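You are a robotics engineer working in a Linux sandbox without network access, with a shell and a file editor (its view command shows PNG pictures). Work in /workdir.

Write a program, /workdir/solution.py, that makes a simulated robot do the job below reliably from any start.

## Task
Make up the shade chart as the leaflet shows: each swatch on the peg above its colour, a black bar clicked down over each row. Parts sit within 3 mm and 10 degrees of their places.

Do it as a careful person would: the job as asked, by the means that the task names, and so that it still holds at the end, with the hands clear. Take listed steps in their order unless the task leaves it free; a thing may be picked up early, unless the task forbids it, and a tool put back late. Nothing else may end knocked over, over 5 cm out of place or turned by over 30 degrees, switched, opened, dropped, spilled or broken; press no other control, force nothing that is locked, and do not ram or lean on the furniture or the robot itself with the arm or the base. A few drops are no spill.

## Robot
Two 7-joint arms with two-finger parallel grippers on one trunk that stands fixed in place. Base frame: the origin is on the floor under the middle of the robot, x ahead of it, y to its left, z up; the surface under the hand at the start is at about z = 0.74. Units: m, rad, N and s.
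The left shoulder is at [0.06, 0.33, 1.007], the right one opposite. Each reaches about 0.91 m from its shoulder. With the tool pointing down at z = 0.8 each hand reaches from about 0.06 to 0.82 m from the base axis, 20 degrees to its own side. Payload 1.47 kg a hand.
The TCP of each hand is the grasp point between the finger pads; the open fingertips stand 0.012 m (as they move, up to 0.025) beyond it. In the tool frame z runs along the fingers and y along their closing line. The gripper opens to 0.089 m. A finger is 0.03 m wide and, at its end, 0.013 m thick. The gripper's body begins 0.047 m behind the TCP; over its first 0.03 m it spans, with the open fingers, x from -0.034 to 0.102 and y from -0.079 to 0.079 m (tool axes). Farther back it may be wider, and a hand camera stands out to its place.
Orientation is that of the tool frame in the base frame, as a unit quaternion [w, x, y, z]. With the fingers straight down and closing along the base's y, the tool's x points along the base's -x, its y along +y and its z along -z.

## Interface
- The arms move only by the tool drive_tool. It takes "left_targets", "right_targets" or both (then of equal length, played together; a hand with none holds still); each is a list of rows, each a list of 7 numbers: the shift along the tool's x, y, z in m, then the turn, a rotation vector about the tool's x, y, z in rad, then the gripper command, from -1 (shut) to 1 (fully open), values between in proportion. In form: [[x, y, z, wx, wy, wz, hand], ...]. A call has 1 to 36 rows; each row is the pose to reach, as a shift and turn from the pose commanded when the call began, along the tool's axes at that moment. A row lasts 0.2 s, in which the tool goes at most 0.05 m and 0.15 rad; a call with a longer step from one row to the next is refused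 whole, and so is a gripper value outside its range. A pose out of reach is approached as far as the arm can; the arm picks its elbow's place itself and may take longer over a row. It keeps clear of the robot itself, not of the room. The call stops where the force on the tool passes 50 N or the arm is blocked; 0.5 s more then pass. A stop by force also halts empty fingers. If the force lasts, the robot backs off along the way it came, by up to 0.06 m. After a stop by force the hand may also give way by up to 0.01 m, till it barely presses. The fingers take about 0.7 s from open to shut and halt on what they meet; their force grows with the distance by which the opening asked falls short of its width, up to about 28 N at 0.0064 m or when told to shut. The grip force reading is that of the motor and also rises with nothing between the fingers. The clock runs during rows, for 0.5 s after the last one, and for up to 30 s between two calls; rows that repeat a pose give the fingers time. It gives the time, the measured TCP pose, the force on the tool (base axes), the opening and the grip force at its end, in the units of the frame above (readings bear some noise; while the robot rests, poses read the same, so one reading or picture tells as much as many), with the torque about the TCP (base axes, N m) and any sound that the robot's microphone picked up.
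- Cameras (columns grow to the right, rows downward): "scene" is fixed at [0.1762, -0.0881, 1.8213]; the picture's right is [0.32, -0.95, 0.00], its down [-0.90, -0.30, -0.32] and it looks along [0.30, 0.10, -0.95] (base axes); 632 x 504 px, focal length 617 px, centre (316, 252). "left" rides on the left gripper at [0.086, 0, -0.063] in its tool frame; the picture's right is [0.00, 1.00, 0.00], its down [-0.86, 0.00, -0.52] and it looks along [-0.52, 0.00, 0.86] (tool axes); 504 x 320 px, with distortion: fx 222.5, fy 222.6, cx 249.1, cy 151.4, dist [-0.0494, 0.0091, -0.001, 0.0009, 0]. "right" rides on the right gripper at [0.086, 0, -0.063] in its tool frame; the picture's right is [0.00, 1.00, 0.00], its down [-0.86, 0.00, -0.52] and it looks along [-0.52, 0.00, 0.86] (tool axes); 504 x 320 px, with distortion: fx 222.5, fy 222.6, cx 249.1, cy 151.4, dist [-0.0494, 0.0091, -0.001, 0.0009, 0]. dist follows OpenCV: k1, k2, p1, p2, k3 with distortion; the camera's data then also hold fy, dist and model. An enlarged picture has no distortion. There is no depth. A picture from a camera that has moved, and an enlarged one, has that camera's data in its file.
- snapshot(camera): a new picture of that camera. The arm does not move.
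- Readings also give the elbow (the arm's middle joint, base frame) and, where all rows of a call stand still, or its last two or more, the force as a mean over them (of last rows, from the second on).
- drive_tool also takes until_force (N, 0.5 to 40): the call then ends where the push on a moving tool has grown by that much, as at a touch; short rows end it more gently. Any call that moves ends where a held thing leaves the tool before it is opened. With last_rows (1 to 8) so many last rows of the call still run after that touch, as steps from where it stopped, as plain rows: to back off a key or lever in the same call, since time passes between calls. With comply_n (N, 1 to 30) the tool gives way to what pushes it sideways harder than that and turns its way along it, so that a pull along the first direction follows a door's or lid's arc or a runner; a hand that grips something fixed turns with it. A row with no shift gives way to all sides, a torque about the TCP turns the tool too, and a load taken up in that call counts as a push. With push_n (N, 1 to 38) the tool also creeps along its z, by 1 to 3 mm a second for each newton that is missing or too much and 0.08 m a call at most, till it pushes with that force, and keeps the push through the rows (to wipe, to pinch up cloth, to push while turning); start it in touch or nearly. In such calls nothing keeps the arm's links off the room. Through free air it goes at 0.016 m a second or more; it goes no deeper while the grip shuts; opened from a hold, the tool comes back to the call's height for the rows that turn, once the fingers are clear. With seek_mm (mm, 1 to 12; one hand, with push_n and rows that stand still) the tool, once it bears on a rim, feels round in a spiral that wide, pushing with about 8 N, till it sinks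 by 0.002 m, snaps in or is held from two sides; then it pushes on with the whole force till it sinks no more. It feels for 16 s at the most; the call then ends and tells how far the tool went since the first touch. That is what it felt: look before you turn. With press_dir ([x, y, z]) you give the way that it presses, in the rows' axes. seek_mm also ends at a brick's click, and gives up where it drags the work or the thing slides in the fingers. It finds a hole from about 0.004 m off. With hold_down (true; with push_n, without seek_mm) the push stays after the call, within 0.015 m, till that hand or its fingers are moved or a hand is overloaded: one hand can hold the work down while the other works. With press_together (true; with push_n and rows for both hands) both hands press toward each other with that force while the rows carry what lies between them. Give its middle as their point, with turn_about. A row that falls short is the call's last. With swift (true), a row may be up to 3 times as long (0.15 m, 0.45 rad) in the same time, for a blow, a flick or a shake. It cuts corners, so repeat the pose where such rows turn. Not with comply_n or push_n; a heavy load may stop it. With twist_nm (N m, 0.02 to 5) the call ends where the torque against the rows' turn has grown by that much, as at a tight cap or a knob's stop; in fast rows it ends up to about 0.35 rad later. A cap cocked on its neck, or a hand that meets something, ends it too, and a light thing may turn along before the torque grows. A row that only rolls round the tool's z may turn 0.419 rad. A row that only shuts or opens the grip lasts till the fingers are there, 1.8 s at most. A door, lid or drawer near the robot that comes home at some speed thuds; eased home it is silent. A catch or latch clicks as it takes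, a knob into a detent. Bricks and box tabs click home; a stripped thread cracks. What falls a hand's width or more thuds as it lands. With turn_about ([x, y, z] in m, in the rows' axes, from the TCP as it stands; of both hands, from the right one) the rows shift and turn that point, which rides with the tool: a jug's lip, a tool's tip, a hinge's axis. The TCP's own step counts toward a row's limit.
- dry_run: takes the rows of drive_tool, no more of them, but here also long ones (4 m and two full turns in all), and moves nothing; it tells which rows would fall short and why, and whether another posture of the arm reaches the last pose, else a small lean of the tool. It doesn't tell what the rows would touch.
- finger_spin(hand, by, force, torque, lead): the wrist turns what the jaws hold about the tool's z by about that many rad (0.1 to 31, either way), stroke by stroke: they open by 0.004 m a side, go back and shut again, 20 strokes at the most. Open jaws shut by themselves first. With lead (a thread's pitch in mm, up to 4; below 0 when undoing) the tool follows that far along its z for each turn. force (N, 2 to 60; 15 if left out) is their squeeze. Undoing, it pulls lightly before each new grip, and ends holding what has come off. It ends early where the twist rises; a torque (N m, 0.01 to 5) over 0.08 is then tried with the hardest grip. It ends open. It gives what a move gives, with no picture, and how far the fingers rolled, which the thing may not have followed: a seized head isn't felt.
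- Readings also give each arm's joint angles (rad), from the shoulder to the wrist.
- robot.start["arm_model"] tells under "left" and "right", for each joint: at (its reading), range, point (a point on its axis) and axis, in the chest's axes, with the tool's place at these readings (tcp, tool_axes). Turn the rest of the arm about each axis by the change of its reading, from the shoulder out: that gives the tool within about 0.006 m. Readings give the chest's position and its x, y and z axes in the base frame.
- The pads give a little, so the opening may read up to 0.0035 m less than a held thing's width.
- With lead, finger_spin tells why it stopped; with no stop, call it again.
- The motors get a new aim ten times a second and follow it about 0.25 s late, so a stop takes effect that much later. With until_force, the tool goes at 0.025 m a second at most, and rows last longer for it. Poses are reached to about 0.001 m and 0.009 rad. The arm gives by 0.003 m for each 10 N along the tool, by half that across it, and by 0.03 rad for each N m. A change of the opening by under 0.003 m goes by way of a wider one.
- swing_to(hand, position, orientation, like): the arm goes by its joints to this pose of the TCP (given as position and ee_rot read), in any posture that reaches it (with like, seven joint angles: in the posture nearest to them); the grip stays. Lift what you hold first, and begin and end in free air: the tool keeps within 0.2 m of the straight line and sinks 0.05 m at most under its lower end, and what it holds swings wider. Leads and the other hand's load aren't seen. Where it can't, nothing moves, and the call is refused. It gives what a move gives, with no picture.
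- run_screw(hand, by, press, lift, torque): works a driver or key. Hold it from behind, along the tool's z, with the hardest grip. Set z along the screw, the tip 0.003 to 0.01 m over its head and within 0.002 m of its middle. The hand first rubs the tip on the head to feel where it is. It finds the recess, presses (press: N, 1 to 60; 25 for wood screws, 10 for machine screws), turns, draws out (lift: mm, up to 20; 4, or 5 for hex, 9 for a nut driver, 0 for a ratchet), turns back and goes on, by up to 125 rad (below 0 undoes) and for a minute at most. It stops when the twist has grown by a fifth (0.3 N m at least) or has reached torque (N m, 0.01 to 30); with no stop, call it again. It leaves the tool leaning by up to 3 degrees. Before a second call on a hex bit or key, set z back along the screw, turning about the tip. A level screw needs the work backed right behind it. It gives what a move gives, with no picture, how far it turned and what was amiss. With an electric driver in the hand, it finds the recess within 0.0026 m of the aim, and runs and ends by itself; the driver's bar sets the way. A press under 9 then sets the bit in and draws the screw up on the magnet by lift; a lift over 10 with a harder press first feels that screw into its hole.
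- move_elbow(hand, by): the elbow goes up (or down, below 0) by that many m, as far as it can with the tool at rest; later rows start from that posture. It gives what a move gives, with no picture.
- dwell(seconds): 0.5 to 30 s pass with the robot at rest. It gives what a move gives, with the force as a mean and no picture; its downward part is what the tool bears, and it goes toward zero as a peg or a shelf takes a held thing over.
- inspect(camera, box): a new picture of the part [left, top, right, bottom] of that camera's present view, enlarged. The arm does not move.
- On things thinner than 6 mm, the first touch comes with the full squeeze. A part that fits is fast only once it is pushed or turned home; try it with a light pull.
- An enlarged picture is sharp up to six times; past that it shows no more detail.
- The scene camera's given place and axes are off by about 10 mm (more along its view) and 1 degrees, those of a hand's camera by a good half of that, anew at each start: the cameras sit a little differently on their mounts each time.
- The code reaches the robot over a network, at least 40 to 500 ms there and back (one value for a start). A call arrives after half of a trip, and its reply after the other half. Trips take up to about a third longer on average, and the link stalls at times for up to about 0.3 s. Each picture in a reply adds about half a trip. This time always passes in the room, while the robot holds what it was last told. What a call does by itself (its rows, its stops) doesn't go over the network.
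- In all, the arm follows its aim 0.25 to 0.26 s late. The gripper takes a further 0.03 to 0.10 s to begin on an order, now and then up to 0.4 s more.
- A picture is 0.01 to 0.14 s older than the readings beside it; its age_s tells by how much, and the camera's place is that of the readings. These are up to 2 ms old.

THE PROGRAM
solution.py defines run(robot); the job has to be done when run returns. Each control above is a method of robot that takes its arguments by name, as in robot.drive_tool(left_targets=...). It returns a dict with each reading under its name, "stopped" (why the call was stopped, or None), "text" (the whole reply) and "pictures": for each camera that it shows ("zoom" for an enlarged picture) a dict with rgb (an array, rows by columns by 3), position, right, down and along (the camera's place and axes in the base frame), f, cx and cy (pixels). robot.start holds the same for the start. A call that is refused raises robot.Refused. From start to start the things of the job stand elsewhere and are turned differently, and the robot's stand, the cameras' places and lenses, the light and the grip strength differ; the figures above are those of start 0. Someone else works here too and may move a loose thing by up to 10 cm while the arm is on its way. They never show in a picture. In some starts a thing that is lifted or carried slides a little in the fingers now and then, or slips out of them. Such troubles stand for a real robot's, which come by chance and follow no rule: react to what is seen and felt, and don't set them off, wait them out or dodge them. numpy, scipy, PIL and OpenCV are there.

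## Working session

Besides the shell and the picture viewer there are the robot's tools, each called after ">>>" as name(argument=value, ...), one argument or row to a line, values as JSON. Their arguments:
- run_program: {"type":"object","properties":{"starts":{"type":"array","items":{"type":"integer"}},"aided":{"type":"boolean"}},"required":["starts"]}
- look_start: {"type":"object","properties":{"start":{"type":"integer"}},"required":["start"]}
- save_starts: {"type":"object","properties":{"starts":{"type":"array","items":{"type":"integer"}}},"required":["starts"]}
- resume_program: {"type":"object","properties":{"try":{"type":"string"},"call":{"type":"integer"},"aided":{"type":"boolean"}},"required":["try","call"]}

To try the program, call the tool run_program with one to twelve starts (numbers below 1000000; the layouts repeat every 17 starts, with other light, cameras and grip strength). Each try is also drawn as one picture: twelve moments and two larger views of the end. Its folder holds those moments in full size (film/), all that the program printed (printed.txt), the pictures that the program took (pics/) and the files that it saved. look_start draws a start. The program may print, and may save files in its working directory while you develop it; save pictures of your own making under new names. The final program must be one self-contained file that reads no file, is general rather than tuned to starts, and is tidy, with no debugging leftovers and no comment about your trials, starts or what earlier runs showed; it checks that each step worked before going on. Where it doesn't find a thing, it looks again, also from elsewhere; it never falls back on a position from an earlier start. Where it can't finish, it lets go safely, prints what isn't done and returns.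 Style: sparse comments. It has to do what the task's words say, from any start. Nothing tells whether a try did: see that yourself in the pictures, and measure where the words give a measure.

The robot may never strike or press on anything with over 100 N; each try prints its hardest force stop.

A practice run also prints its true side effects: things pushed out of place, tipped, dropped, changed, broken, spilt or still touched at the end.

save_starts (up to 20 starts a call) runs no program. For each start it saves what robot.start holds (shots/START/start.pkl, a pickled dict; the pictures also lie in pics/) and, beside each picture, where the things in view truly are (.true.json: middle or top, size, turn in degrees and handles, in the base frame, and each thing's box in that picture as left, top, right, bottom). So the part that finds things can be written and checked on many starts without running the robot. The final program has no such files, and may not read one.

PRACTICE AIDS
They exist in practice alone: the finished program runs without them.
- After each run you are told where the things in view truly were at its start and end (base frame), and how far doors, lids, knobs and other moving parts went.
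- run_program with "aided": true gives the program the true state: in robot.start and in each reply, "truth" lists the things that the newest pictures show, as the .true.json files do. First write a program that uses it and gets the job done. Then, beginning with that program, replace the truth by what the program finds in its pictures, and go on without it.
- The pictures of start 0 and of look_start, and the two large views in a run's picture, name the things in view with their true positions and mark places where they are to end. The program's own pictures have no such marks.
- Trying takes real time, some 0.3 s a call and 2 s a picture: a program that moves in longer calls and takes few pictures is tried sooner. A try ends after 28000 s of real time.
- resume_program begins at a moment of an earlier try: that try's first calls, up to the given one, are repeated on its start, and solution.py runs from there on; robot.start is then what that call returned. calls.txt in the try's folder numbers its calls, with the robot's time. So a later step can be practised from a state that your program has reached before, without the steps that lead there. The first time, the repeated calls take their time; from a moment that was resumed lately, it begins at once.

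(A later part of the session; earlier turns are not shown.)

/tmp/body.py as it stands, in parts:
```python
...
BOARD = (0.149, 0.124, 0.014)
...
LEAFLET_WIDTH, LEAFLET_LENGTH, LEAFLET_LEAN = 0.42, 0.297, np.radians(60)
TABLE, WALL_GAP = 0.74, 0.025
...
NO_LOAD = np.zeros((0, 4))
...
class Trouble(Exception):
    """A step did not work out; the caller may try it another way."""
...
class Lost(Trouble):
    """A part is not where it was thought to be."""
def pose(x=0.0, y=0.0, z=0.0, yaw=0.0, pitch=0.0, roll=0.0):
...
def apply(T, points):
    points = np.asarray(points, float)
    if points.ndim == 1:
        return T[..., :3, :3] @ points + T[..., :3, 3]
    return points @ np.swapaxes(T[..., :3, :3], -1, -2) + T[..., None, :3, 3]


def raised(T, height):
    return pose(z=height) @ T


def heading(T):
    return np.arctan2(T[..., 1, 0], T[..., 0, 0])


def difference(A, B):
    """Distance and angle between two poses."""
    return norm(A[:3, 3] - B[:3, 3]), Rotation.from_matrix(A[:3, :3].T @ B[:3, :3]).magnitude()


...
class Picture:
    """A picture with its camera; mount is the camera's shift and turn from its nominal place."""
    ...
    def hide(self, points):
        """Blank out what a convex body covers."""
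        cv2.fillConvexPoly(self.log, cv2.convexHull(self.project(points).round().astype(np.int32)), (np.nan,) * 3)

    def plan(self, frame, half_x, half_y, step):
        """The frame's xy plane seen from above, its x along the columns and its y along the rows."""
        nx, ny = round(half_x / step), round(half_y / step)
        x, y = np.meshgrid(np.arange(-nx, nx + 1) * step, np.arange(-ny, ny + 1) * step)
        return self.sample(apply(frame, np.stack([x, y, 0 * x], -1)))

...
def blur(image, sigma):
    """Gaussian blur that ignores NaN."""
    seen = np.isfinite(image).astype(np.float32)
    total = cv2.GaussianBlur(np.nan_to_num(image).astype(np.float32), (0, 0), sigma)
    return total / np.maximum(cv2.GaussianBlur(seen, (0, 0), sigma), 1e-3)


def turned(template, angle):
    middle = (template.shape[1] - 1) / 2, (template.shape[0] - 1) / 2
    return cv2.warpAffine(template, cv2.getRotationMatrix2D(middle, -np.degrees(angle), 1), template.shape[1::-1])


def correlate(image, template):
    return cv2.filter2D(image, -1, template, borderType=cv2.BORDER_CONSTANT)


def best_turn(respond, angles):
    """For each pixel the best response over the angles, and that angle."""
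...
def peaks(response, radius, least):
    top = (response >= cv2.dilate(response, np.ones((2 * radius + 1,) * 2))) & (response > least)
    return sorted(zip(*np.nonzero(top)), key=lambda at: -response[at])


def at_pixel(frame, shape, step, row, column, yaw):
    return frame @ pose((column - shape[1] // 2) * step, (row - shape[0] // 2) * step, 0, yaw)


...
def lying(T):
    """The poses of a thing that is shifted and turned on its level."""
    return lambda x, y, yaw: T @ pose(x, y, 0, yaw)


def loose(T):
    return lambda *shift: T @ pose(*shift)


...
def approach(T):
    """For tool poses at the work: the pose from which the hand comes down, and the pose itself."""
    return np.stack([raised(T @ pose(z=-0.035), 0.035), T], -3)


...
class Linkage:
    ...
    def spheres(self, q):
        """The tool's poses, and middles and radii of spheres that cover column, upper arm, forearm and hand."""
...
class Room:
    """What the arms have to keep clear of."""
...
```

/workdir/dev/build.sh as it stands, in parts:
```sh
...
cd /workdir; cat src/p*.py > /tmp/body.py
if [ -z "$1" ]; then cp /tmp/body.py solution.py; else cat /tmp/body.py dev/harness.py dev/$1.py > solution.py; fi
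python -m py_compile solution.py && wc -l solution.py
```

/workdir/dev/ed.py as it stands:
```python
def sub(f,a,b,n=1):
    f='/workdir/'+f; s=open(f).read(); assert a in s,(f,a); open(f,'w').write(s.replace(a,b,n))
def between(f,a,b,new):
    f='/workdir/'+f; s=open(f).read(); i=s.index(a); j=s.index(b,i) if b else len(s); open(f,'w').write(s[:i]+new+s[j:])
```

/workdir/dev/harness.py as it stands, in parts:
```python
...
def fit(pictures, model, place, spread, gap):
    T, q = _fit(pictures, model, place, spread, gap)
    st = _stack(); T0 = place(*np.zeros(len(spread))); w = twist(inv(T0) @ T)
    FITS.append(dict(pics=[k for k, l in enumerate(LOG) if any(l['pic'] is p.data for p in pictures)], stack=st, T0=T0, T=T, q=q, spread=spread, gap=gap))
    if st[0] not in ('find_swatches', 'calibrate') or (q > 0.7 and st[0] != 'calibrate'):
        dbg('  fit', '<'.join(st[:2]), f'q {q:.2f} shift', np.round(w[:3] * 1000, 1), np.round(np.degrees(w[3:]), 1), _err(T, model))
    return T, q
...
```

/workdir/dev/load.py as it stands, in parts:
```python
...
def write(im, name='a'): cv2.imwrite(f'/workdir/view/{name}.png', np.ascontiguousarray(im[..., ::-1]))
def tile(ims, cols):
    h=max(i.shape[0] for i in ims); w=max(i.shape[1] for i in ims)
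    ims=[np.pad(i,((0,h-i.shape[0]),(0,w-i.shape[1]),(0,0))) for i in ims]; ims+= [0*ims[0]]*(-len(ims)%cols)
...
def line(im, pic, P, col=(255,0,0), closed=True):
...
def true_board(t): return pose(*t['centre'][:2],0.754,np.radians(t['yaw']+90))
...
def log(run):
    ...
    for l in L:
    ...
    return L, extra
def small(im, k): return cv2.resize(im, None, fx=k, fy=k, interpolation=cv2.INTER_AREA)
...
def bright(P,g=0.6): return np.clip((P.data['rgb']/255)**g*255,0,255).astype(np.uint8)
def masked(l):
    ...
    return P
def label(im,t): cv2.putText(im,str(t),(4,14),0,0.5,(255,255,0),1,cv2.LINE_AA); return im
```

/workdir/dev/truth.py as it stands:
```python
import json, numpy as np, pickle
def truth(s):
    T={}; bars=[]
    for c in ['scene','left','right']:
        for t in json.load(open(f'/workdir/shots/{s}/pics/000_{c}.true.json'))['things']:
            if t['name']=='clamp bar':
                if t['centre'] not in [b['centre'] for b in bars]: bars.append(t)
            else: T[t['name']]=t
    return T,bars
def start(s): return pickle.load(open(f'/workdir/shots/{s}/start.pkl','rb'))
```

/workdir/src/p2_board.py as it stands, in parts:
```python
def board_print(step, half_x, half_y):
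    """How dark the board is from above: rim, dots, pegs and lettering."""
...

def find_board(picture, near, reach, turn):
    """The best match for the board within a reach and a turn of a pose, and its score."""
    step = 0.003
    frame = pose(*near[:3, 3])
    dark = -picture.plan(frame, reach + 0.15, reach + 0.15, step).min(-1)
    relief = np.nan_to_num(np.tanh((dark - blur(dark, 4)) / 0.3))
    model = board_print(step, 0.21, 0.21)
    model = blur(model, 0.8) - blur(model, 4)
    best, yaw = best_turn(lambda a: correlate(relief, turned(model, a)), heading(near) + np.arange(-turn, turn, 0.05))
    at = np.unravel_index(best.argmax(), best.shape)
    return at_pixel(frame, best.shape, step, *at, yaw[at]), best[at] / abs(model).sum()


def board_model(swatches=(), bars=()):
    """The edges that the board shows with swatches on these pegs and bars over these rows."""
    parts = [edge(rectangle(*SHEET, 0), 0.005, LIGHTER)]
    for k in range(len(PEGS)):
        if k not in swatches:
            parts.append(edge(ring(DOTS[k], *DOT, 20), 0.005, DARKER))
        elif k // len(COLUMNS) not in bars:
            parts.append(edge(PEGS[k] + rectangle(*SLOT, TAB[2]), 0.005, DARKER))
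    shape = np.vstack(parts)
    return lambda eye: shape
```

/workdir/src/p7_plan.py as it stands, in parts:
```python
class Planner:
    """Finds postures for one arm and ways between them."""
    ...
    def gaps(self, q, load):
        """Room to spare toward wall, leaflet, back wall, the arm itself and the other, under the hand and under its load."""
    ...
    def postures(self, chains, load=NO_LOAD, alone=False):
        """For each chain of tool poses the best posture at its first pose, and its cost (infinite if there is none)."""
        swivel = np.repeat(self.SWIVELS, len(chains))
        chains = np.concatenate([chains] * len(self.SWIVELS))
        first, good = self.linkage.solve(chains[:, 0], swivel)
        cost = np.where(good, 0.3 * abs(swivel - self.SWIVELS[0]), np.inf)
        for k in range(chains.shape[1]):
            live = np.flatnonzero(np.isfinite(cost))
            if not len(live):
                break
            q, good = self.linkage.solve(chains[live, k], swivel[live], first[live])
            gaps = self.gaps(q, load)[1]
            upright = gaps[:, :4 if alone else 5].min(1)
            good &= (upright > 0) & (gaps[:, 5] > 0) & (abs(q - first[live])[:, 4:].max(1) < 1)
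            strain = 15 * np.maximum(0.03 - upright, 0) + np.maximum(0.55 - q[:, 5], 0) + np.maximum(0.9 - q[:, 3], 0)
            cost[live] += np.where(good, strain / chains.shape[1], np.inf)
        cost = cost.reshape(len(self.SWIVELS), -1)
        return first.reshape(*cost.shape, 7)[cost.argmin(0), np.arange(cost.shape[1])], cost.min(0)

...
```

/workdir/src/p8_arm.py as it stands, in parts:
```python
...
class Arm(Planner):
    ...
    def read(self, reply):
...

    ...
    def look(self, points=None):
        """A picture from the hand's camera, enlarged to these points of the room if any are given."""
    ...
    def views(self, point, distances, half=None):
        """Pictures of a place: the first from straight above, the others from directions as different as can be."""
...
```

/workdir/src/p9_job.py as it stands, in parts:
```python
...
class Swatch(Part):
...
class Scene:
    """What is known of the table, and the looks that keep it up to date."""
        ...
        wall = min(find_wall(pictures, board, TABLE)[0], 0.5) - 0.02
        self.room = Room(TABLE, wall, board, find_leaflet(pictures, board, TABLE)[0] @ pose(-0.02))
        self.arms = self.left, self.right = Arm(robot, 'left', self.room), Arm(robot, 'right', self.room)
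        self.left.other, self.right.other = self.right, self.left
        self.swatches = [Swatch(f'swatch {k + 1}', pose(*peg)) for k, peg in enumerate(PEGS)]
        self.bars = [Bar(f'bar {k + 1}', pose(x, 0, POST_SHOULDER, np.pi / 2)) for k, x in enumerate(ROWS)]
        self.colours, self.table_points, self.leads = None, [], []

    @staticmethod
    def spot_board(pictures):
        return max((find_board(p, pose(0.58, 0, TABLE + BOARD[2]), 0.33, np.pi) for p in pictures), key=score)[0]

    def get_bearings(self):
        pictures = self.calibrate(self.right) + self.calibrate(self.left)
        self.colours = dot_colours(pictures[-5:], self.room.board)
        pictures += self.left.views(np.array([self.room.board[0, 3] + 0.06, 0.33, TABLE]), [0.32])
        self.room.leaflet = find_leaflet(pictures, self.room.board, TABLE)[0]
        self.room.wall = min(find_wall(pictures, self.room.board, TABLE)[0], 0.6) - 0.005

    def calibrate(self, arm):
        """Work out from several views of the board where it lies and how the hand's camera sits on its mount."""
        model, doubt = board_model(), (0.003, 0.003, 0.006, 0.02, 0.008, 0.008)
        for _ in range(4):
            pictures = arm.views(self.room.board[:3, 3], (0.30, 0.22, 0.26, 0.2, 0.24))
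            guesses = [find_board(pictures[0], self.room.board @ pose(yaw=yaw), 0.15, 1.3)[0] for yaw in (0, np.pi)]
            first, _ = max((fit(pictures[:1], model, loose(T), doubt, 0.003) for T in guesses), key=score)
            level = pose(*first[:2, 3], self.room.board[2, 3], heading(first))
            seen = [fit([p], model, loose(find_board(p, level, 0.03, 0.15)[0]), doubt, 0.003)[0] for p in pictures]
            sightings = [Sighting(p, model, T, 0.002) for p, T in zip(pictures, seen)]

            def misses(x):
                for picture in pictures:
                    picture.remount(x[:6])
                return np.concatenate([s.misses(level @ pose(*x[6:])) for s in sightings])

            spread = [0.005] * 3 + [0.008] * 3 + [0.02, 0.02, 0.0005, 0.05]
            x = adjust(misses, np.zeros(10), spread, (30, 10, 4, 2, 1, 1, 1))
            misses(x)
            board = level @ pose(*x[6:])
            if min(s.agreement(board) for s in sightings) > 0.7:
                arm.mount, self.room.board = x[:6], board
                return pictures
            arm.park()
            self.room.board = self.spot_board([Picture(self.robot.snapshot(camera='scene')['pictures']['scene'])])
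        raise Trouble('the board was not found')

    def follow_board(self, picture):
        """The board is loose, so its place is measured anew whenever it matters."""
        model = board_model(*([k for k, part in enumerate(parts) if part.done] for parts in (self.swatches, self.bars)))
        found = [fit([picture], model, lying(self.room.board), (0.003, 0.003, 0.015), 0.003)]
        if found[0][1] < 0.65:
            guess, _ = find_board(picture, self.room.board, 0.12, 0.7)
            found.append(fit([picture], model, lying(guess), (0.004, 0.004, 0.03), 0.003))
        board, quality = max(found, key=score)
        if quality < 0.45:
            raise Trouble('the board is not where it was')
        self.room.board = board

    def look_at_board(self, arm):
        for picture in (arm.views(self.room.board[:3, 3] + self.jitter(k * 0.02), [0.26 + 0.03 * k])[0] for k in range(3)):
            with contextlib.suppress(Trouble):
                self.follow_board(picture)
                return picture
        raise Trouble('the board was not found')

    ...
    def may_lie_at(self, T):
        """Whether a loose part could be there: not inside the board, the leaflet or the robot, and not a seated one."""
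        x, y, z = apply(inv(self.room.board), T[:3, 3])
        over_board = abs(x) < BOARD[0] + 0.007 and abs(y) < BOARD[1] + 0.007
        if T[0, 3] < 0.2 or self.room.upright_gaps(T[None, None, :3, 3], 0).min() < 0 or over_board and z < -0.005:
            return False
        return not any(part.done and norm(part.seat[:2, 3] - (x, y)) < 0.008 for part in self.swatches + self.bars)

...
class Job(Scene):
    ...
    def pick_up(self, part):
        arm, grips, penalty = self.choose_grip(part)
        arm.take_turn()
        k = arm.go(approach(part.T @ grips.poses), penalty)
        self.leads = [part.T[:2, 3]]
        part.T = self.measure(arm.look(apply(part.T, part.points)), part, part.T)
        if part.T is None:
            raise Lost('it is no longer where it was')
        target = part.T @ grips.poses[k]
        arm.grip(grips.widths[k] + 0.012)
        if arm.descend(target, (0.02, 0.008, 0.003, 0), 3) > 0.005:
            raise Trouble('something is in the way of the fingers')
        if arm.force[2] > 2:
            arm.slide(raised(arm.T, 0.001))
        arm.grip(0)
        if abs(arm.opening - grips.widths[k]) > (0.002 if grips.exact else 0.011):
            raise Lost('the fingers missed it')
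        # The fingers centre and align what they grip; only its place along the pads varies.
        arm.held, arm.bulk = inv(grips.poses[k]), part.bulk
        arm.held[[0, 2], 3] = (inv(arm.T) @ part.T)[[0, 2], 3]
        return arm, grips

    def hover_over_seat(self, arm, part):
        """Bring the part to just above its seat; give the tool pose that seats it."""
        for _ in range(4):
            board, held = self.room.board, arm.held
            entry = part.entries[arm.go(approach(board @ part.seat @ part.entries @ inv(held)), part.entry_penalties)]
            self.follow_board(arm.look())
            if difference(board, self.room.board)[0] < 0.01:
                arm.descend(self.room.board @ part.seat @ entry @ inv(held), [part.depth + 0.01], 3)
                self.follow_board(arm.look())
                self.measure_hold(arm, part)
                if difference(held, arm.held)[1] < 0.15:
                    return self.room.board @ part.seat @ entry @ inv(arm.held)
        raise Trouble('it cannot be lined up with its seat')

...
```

View /workdir/view/a.png

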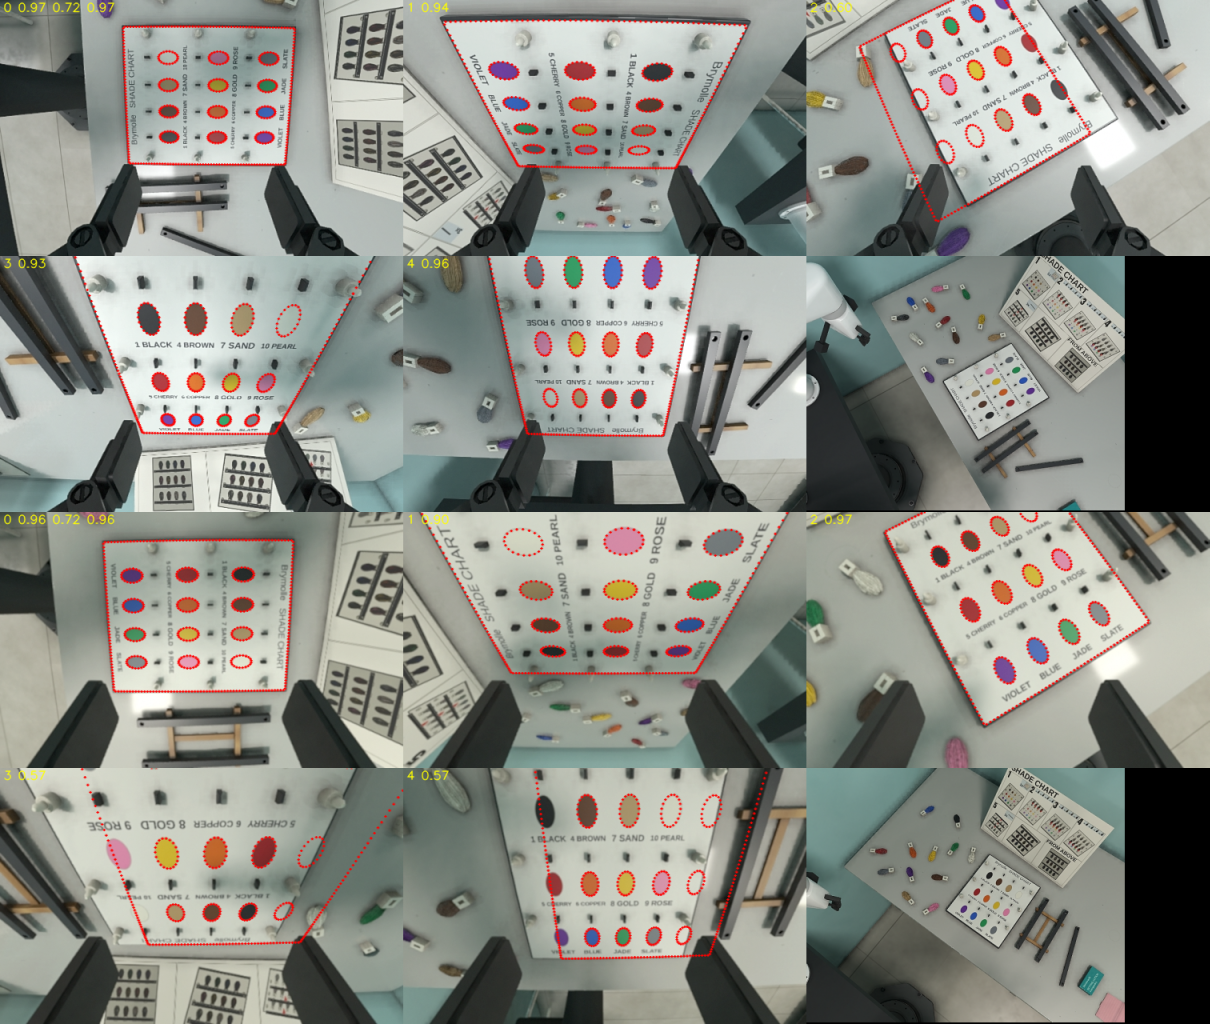

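```bash
cd /workdir/runs; f() { grep -v "fit find_swatches\|follow_board" $1/debug.txt | sed 's/<hover_over_seat//; s/  */ /g' | cut -c1-${4:-190} | awk "/$2/,/$3/"; }; f 011_start13 "=== swatch 2 attempt 1" "=== swatch 3 attempt 1"; f 011_start13 "=== swatch 8 attempt 1" "=== swatch 8 attempt 3" 150; echo;  f 011_start14 "=== swatch 1 attempt 1" "=== swatch 1 attempt 2" 150;  f 011_start14 "=== swatch 3 attempt 1" "=== swatch 3 attempt 3" 150; grep -h "REFUSED\|POSTURE" 011*/debug.txt | cut -c1-150
```

```text
[67 p23] === swatch 2 attempt 1 t=148.4
[69 p24] fit measure<pick_up q 0.92 shift [-0.6 0. 0.5] [ 0.2 -0.2 0.1] true brown d [ 0.6 0.4 -0.4] yaw -0.5 tilt 0
[74 p24] descend pick_up to 0.3 F [0.6 0. 0.9] off [ 0.1 -0.7] 
[75 p24] picked left exact True opening 0.0158 held [ 7.2 0. 29.7] lean 17 cam side -1.0
[75 p24] put_on
[78 p24] NOTE swing_to ['swing', 'travel', 'go'] ['stopped (left hand): the held thing left the tool; the commanded pose is now the measured one'] stopped (left hand): the held thing left th
[78 p24] POSTURE [ 0.72 1.11 -0.34 0.78 0.18 1.02 -2.66] [0.297, 0.752, -0.401, 1.436, -0.031, 0.927, -1.784]
[78 p24] TROUBLE in put_on Lost it slipped out of the fingers
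[78 p24] let_go
[79 p24] --- done False
[79 p24] === swatch 2 attempt 2 t=169.2
[79 p24] survey leads [array([0.7128, 0.3834])]
[94 p31] surveyed swatch 2:[0.713 0.392 0.74 ] swatch 3:[0.625 0.215 0.74 ] swatch 4:[0.749 0.091 0.74 ] swatch 5:[0.551 0.364 0.74 ] swatch 6:[0.547 0.092 0.74 ] swatch 7:[0.695 0.089 0.74 
[96 p32] fit measure<pick_up q 0.93 shift [-0.8 0.6 0.5] [ 0.3 -0.2 0.1] true brown d [ 1.2 -0.6 -0.4] yaw -0.4 tilt 0
[101 p32] descend pick_up to -0.0 F [0.1 0.3 0. ] off [0.1 0.4] 
[102 p32] picked left exact True opening 0.0159 held [ 7.6 0. 29.1] lean 17 cam side -1.0
[102 p32] put_on
[107 p33] TROUBLE in descend Lost it slipped out of the fingers
[107 p33] let_go
[110 p33] --- done False
[110 p33] === swatch 2 attempt 3 t=230.4
[110 p33] survey leads [array([ 0.7299, -0.0684])]
[129 p42] surveyed swatch 2:[ 0.731 -0.07 0.754] swatch 3:[0.626 0.216 0.74 ] swatch 4:[0.749 0.092 0.74 ] swatch 5:[0.55 0.364 0.74 ] swatch 6:[0.547 0.092 0.74 ] swatch 7:[0.695 0.089 0.74
[131 p43] fit measure<pick_up q 0.91 shift [ 0.5 0.2 -0.3] [-0.1 -0.5 0.1] true brown d [-0.7 -0.4 0.5] yaw -0.0 tilt 0
[136 p43] descend pick_up to -0.5 F [0.1 0.7 0.4] off [ 0.4 -1.1] 
[137 p43] picked left exact True opening 0.0161 held [-10.4 -0. 28.8] lean 23 cam side 0.9
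[137 p43] put_on
[142 p44] descend hover_over_seat to 20.6 F [-0.3 0.3 -0.5] off [0.7 0.8] 
[144 p46] fit measure_hold q 1.00 shift [-0.4 0.5 -0. ] [ 0. 0. -0.1] true brown d [ 0.3 -0.7 0.6] yaw -0.8 tilt 0
[151 p46] descend put_on to -0.3 F [0.7 1.2 1.3] off [-0.3 -0.2] 
[156 p47] fit measure<put_on q 0.93 shift [-0.1 -0.2 -0.2] [-0.2 -0.4 0.3] true brown d [-0.1 -0. 0.6] yaw -0.1 tilt 0
[156 p47] --- done True
[156 p47] === swatch 3 attempt 1 t=314.0
[318 p78] === swatch 8 attempt 1 t=565.9
[321 p79] fit measure<pick_up q 0.99 shift [-0.2 -0.1 -0.5] [-0.2 -0.4 0.7] true pink d [0. 0.2 0.6] yaw -0.3 tilt 0
[326 p79] descend pick_up to 0.2 F [ 0.2 -0.4 0.2] off [-0.5 -0.9] 
[327 p79] TROUBLE in pick_up Lost the fingers missed it
[327 p79] let_go
[330 p79] --- done False
[330 p79] === swatch 8 attempt 2 t=587.1
[330 p79] survey leads [array([0.8968, 0.2707])]
[345 p85] surveyed swatch 8:[0.904 0.269 0.74 ] swatch 9:[0.474 0.231 0.74 ] swatch 10:[0.797 0.301 0.74 ] swatch 11:[0.8 0.208 0.74 ] swatch 12:[0.71
[347 p86] fit measure<pick_up q 0.95 shift [ 0. -0.4 -0.5] [-0.2 -0.5 -0.6] true pink d [-0.3 0.8 0.7] yaw -1.0 tilt 0
[352 p86] descend pick_up to 0.6 F [-0.8 -1.5 0.7] off [-0.6 -0.8] 
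[353 p86] picked left exact False opening 0.0253 held [-15.9 5. 25.6] lean 40 cam side -0.5
[353 p86] set_down
[361 p86] descend set_down to -0.5 F [-0.3 0.9 0.4] off [ 0.7 -0.5] 
[364 p86] --- done False
[364 p86] === swatch 8 attempt 3 t=652.3

[28 p10] === swatch 1 attempt 1 t=74.2
[28 p10] survey leads []
[43 p17] surveyed swatch 1:[0.201 0.116 0.74 ] swatch 2:[0.508 0.176 0.74 ] swatch 3:[0.671 0.168 0.74 ] swatch 4:[0.555 0.191 0.74 ] swatch 5:[0.257 
[47 p18] fit measure<pick_up q 0.90 shift [-1.7 0.9 0.2] [0.2 0.2 0.3] true black d [ 1.8 -0.3 -0.3] yaw -0.5 tilt 0
[52 p18] descend pick_up to 0.3 F [-0.1 0.4 0.4] off [ 0.1 -0.4] 
[53 p18] TROUBLE in pick_up Lost the fingers missed it
[53 p18] let_go
[56 p18] --- done False
[56 p18] === swatch 1 attempt 2 t=138.5
[132 p36] === swatch 3 attempt 1 t=272.8
[135 p37] fit measure<pick_up q 0.89 shift [-1.4 0.2 -0.4] [-0.2 -0.7 0.8] true beige d [1.1 0.6 0.7] yaw -0.2 tilt 0
[138 p37] descend pick_up to 13.6 F [-0.1 0. 0.2] off [-0.8 -0.4] 
[138 p37] TROUBLE in pick_up Trouble something is in the way of the fingers
[138 p37] let_go
[138 p37] --- done False
[138 p37] === swatch 3 attempt 2 t=290.8
[138 p37] survey leads [array([0.6711, 0.1679])]
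[159 p45] surveyed swatch 3:[0.671 0.168 0.74 ] swatch 4:[0.555 0.191 0.74 ] swatch 5:[0.257 0.383 0.74 ] swatch 6:[0.469 0.403 0.74 ] swatch 7:[0.366
[161 p46] fit measure<pick_up q 0.87 shift [-0. -0.8 -0.2] [-0.6 -0.1 1.3] true beige d [-0.4 1.7 0.2] yaw -0.9 tilt 0
[166 p46] descend pick_up to 0.2 F [-0.6 -0.3 0.8] off [ 0.2 -0.7] 
[167 p46] picked left exact False opening 0.0668 held [ 6.9 -22. 22.5] lean 14 cam side -0.3
[167 p46] set_down
[176 p46] descend set_down to -0.5 F [-0.5 -0.9 0.2] off [0.1 0.4] 
[179 p46] --- done False
[179 p46] === swatch 3 attempt 3 t=374.9
[78 p24] POSTURE [ 0.72  1.11 -0.34  0.78  0.18  1.02 -2.66] [0.297, 0.752, -0.401, 1.436, -0.031, 0.927, -1.784]
[277 p68] REFUSED swing_to it found no way there; nothing moved {'hand': 'left', 'position': [0.6363965722940026, -0.11104340422020631, 0.852629306013
```

```bash
cd /workdir/dev; export OPENBLAS_NUM_THREADS=1; cat > t22.py <<'EOF'
exec(open('load.py').read())
ims=[]
for run,k in (('011_start13',79),('011_start14',18),('011_start14',37),('011_start14',46)):
    L,e=log(run); l=L[k]; F=[f for f in e['fits'] if f['pics']==[k]][0]
    for g in Swatch.grips:
        H=approach(F['T0']@g.poses)[:,0]; d=[sum(difference(h,l['T']))*1 for h in H]; j=np.argmin(d)
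        if d[j]<0.03: G=g.poses[j]; print(run,k,g.exact,j,'width',g.widths[j],'pen',g.penalties[j].round(2),'yaw',np.degrees(heading(G)).round(),'at',G[:3,3], 'T',F['T'][:3,3],heading(F['T']))
    ims.append(label(bright(l['P']),k)); print(e['room']['leaflet'][:3,3],heading(e['room']['leaflet']),e['room']['wall'])
ims.append(small(cv2.imread('/workdir/runs/011_start14/pics/000_scene.png')[...,::-1],0.63))
write(tile(ims,3))
EOF
python t22.py
```

```text
011_start13 79 False 103 width 0.05252902700278839 pen 1.65 yaw 120.0 at [-0.0104 -0.0093  0.0277] T [0.8972 0.2574 0.7395] -2.263127330076073
[ 0.8819 -0.0304  0.74  ] 0.0659073975756901 0.4940000000000001
011_start14 18 True 2 width 0.016 pen 0.0 yaw 180.0 at [0.    0.    0.027] T [0.2025 0.1171 0.7402] -2.051235446607522
011_start14 18 False 1 width 0.016 pen 0.0 yaw 180.0 at [0.    0.    0.026] T [0.2025 0.1171 0.7402] -2.051235446607522
[ 0.6213 -0.1009  0.74  ] 0.038877395561503186 0.5000000000000001
011_start14 37 False 114 width 0.031858072510390564 pen 1.23 yaw 150.0 at [ 0.0077 -0.0091  0.0275] T [0.6725 0.1683 0.7396] -2.7536452119446184
[ 0.6213 -0.1009  0.74  ] 0.038877395561503186 0.5000000000000001
011_start14 46 False 25 width 0.06749518741651482 pen 1.57 yaw -105.0 at [-0.0211  0.0061  0.0232] T [0.6708 0.1685 0.7398] -2.742434164816105
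[ 0.6213 -0.1009  0.74  ] 0.038877395561503186 0.5000000000000001
```

View /workdir/view/a.png

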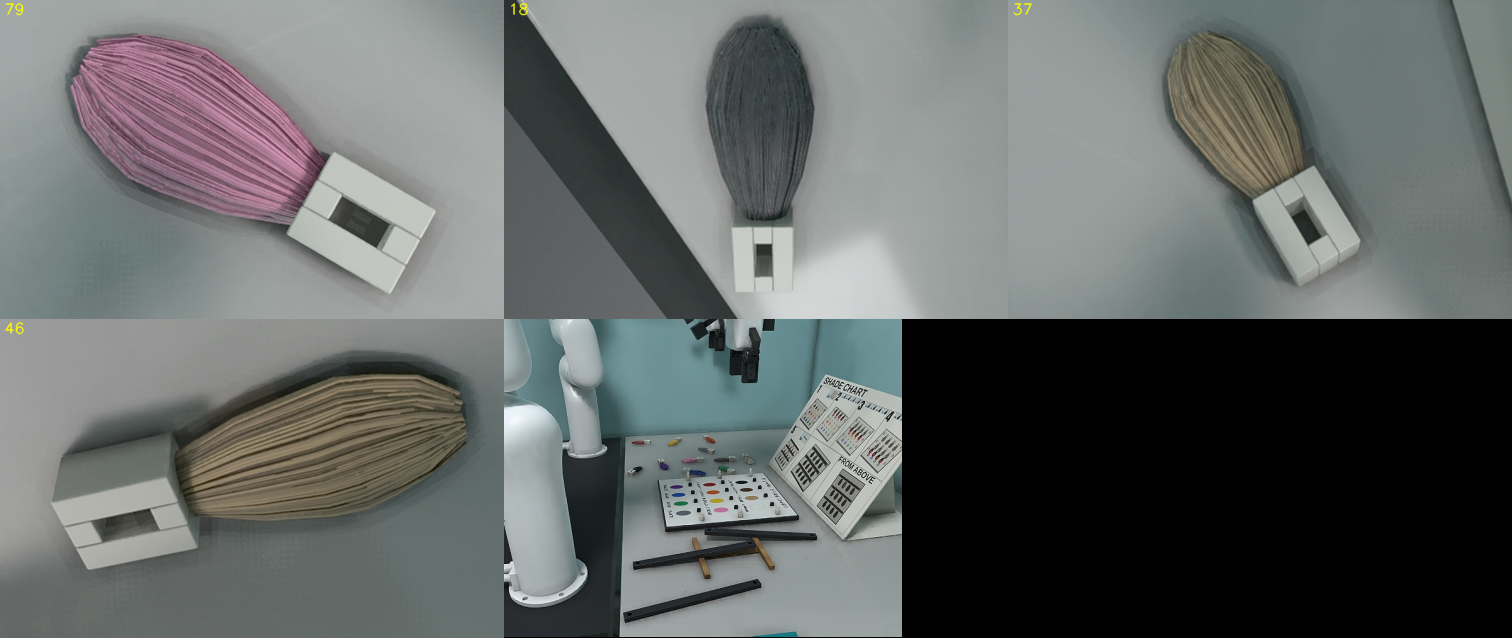

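```bash
cd /workdir/dev; export OPENBLAS_NUM_THREADS=1; cat > t23.py <<'EOF'
exec(open('load.py').read())
L,e=log('011_start14'); r=e['room']; room=Room(0.74,r['wall'],r['board'],r['leaflet']); st=start(14)
A,R=Planner(st,'left',room),Planner(st,'right',room); A.other,R.other=R,A
F=[f for f in e['fits'] if f['pics']==[37]][0]; T=raised(F['T']@Swatch.grips[1].poses[114],0.0136)
q,c=A.postures(T[None,None],alone=True); print(q,c,A.gaps(q,NO_LOAD)[1]+A.MARGINS)
tool,m,rad=A.linkage.spheres(q); print(np.c_[m[0],m[0][:,2]-rad-0.74][8:])
top=LEAFLET_LENGTH*np.array([np.cos(LEAFLET_LEAN),0,np.sin(LEAFLET_LEAN)]); side=np.array([0,LEAFLET_WIDTH/2,0])
ims=[]
for k in (10,5,39):
    P=L[k]['P']; im=bright(P,0.8); C=[side,-side,top-side,top+side,side]
    line(im,P,apply(room.leaflet,np.vstack([np.linspace(a,b,20) for a,b in zip(C,C[1:])]))); ims.append(im)
write(tile(ims,3))
EOF
python t23.py; sed -n 135,140p ../runs/011_start14/calls.txt
```

```text
[[ 0.7755  0.6714 -0.5033  1.9178  3.1357  0.331  -2.7528]] [inf] [[0.1201 0.0197 0.1409 0.3139 0.1285 0.0391 0.0215]]
[[0.4009 0.1222 1.0329 0.2429]
 [0.4774 0.1031 0.962  0.172 ]
 [0.5024 0.167  0.9839 0.1939]
 [0.5473 0.188  0.871  0.081 ]
 [0.616  0.2356 0.8125 0.0505]
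 [0.5808 0.2412 0.8365 0.0745]
 [0.6074 0.1782 0.8132 0.0512]
 [0.5721 0.1838 0.8372 0.0752]
 [0.5987 0.1209 0.8139 0.0519]
 [0.5635 0.1265 0.8379 0.0759]
 [0.6315 0.2335 0.8357 0.0737]
 [0.5963 0.2391 0.8597 0.0977]
 [0.6229 0.1762 0.8364 0.0744]
 [0.5876 0.1818 0.8604 0.0984]
 [0.6142 0.1188 0.8371 0.0751]
 [0.579  0.1244 0.8611 0.0991]
 [0.6643 0.1706 0.8951 0.1311]
 [0.6362 0.1746 0.8708 0.1058]
 [0.5471 0.188  0.8711 0.0831]
 [0.6465 0.1519 0.8016 0.0396]
 [0.6525 0.1915 0.8011 0.0391]]
135 284.3 s inspect
136 286.3 s drive_tool
137 289.1 s drive_tool
138 290.8 s drive_tool
139 292.1 s drive_tool
140 293.4 s drive_tool
```

View /workdir/view/a.png

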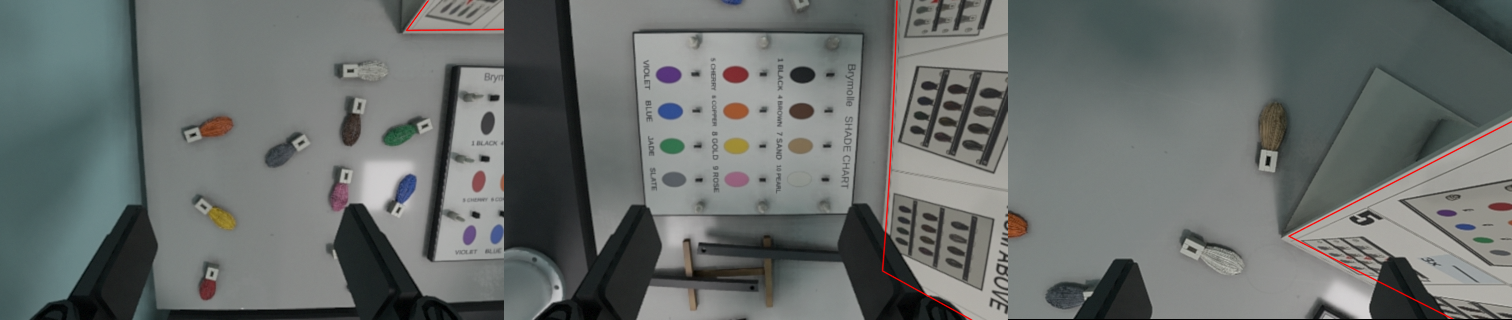

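```bash
cd /workdir; python - <<'EOF'
exec(open('/workdir/dev/ed.py').read())
J='src/p9_job.py'
between('src/p2_board.py','def find_board','def board_model','''def board_guesses(picture, near, reach, turn):
    """The poses within a reach and a turn of a pose at which the picture looks most like the board, with their scores."""
    step, margin = 0.003, 50
    frame = pose(*near[:3, 3])
    dark = -picture.plan(frame, reach + margin * step, reach + margin * step, step).min(-1)
    relief = np.nan_to_num(np.tanh((dark - blur(dark, 4)) / 0.3))
    model = board_print(step, 0.21, 0.21)
    model = blur(model, 0.8) - blur(model, 4)
    best, yaw = best_turn(lambda a: correlate(relief, turned(model, a))[margin:-margin, margin:-margin],
                          heading(near) + np.arange(-turn, turn, 0.05))
    return [(at_pixel(frame, best.shape, step, *at, yaw[at]), best[at]) for at in peaks(best, 5, -np.inf)[:4]]


def find_board(picture, model, near, reach, turn):
    """The print repeats itself, so several guesses are fitted and the best is kept."""
    doubt = (0.003, 0.003, 0.005, 0.02, 0.008, 0.008)
    return max((fit([picture], model, loose(T), doubt, 0.003) for T, _ in board_guesses(picture, near, reach, turn)), key=score)


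''')
sub(J,"return max((find_board(p, pose(0.58, 0, TABLE + BOARD[2]), 0.33, np.pi) for p in pictures), key=score)[0]",
      "return max((guess for p in pictures for guess in board_guesses(p, pose(0.58, 0, TABLE + BOARD[2]), 0.35, np.pi)), key=score)[0]")
between(J,"        model, doubt = board_model()","            sightings = ",'''        model = board_model()
        for _ in range(4):
            pictures = arm.views(self.room.board[:3, 3], (0.30, 0.22, 0.26, 0.2, 0.24))
            first, _ = max((find_board(pictures[0], model, self.room.board @ pose(yaw=yaw), 0.16, 1.0) for yaw in (0, np.pi)), key=score)
            level = pose(*first[:2, 3], self.room.board[2, 3], heading(first))
            seen = [find_board(picture, model, level, 0.03, 0.15)[0] for picture in pictures]
''')
between(J,"        found = [fit([picture], model, lying(self.room.board)","    def look_at_board",'''        doubt = (0.003, 0.003, 0.015)
        board, quality = fit([picture], model, lying(self.room.board), doubt, 0.003)
        if quality < 0.8:
            T, _ = find_board(picture, model, self.room.board, 0.13, 0.7)
            moved = fit([picture], model, lying(pose(*T[:2, 3], board[2, 3], heading(T))), doubt, 0.003)
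            board, quality = max((board, quality), moved, key=score)
        if quality < 0.65:
            raise Trouble('the board is not where it was')
        self.room.board = board

''')
sub(J,'''            self.follow_board(arm.look())
            if difference''','''            self.follow_board(self.look_past(arm, part))
            if difference''')
sub(J,'''                self.follow_board(arm.look())
''','''                self.follow_board(self.look_past(arm, part))
''')
sub(J,'''    def look_at_board(self''','''    @staticmethod
    def look_past(arm, part):
        picture = arm.look()
        picture.hide(apply(arm.T @ arm.held, part.points))
        return picture

    def look_at_board(self''')
sub(J,"if T[0, 3] < 0.2 or","if T[0, 3] < 0.16 or")
sub(J,'''        if abs(arm.opening - grips.widths[k]) > (0.002 if grips.exact else 0.011):
            raise Lost('the fingers missed it')''','''        if arm.opening < 0.008 or grips.exact and abs(arm.opening - grips.widths[k]) > 0.002:
            raise Lost(f'the fingers closed to {arm.opening:.3f} m')''')
sub('src/p7_plan.py',"            strain = 15 * np.maximum(0.03 - upright, 0) + np.maximum(0.55 - q[:, 5], 0) + np.maximum(0.9 - q[:, 3], 0)\n",
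 "            strain = np.maximum([15 * (0.03 - upright), 0.55 - q[:, 5], 0.9 - q[:, 3], 0.6 * (abs(q[:, 4]) - 1.6)], 0).sum(0)\n")
sub('dev/harness.py',"if st[0] not in ('find_swatches', 'calibrate') or (q > 0.7 and st[0] != 'calibrate'):","if st[0] not in ('find_swatches', 'find_board') or (q > 0.7 and st[0] == 'find_swatches'):")
EOF
dev/build.sh e0; cd dev; export OPENBLAS_NUM_THREADS=1; cat > t24.py <<'EOF'
exec(open('load.py').read())
for s in range(17):
    st=start(s); B=true_board(truth(s)[0]['shade board']); T=Scene.spot_board([Picture(p) for p in st['pictures'].values()])
    print(s,np.round(difference(B,T),3),end='; ')
m=board_model()
for run in ('011_start1','011_start8'):
    L,e=log(run)
    for g in (0,12,18):
        B=true_board(L[g]['things']['shade board']); print([round(find_board(masked(L[g+k]),m,B@pose(0.008,-0.008),0.03,0.15)[1].item(),2) for k in range(5)], find_board(masked(L[g]),m,B@pose(0.08,-0.05,0,0.3),0.16,1.0)[1])
EOF
time python t24.py
```

```text
1387 solution.py
0 [0.014 0.011]; 1 [0.019 0.   ]; 2 [0.001 0.009]; 3 [0.003 0.013]; 4 [0.009 0.008]; 5 [0.003 0.005]; 6 [0.005 0.009]; 7 [0.009 0.011]; 8 [0.007 0.008]; 9 [0.002 0.024]; 10 [0.008 0.008]; 11 [0.018 0.007]; 12 [0.006 0.026]; 13 [0.008 0.011]; 14 [0.003 0.008]; 15 [0.005 0.009]; 16 [0.009 0.008]; [0.97, 0.95, 0.95, 0.93, 0.96] 0.9656498639438783
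[0.96, 0.93, 0.95, 0.94, 0.95] 0.9608041546874743
[0.97, 0.94, 0.96, 0.96, 0.95] 0.9707354038531795
[0.96, 0.9, 0.97, 0.88, 0.94] 0.9586167561656563
[0.96, 0.94, 0.95, 0.91, 0.94] 0.9553049004036018
[0.96, 0.93, 0.95, 0.91, 0.95] 0.9553049004036017
real	1m39.672s
user	1m37.996s
sys	0m2.380s
```

```bash
cd /workdir && ls && wc -l src/*.py && ls runs | tail -20
```

```text
__pycache__
dev
pics
runs
shots
solution.py
src
start0
view
   92 src/p0_head.py
   83 src/p1_picture.py
   46 src/p2_board.py
  126 src/p3_fit.py
   29 src/p4_room.py
  135 src/p5_parts.py
   60 src/p5z_grips.py
  100 src/p6_body.py
   68 src/p7_plan.py
  161 src/p8_arm.py
  396 src/p9_job.py
 1296 total
004_start0
005_start0
006_start0
007_start0
008_start0
009_start1
009_start10
009_start13
009_start14
009_start16
009_start3
009_start5
009_start7
009_start8
009_start9
010_start0
011_start1
011_start13
011_start14
011_start8
```

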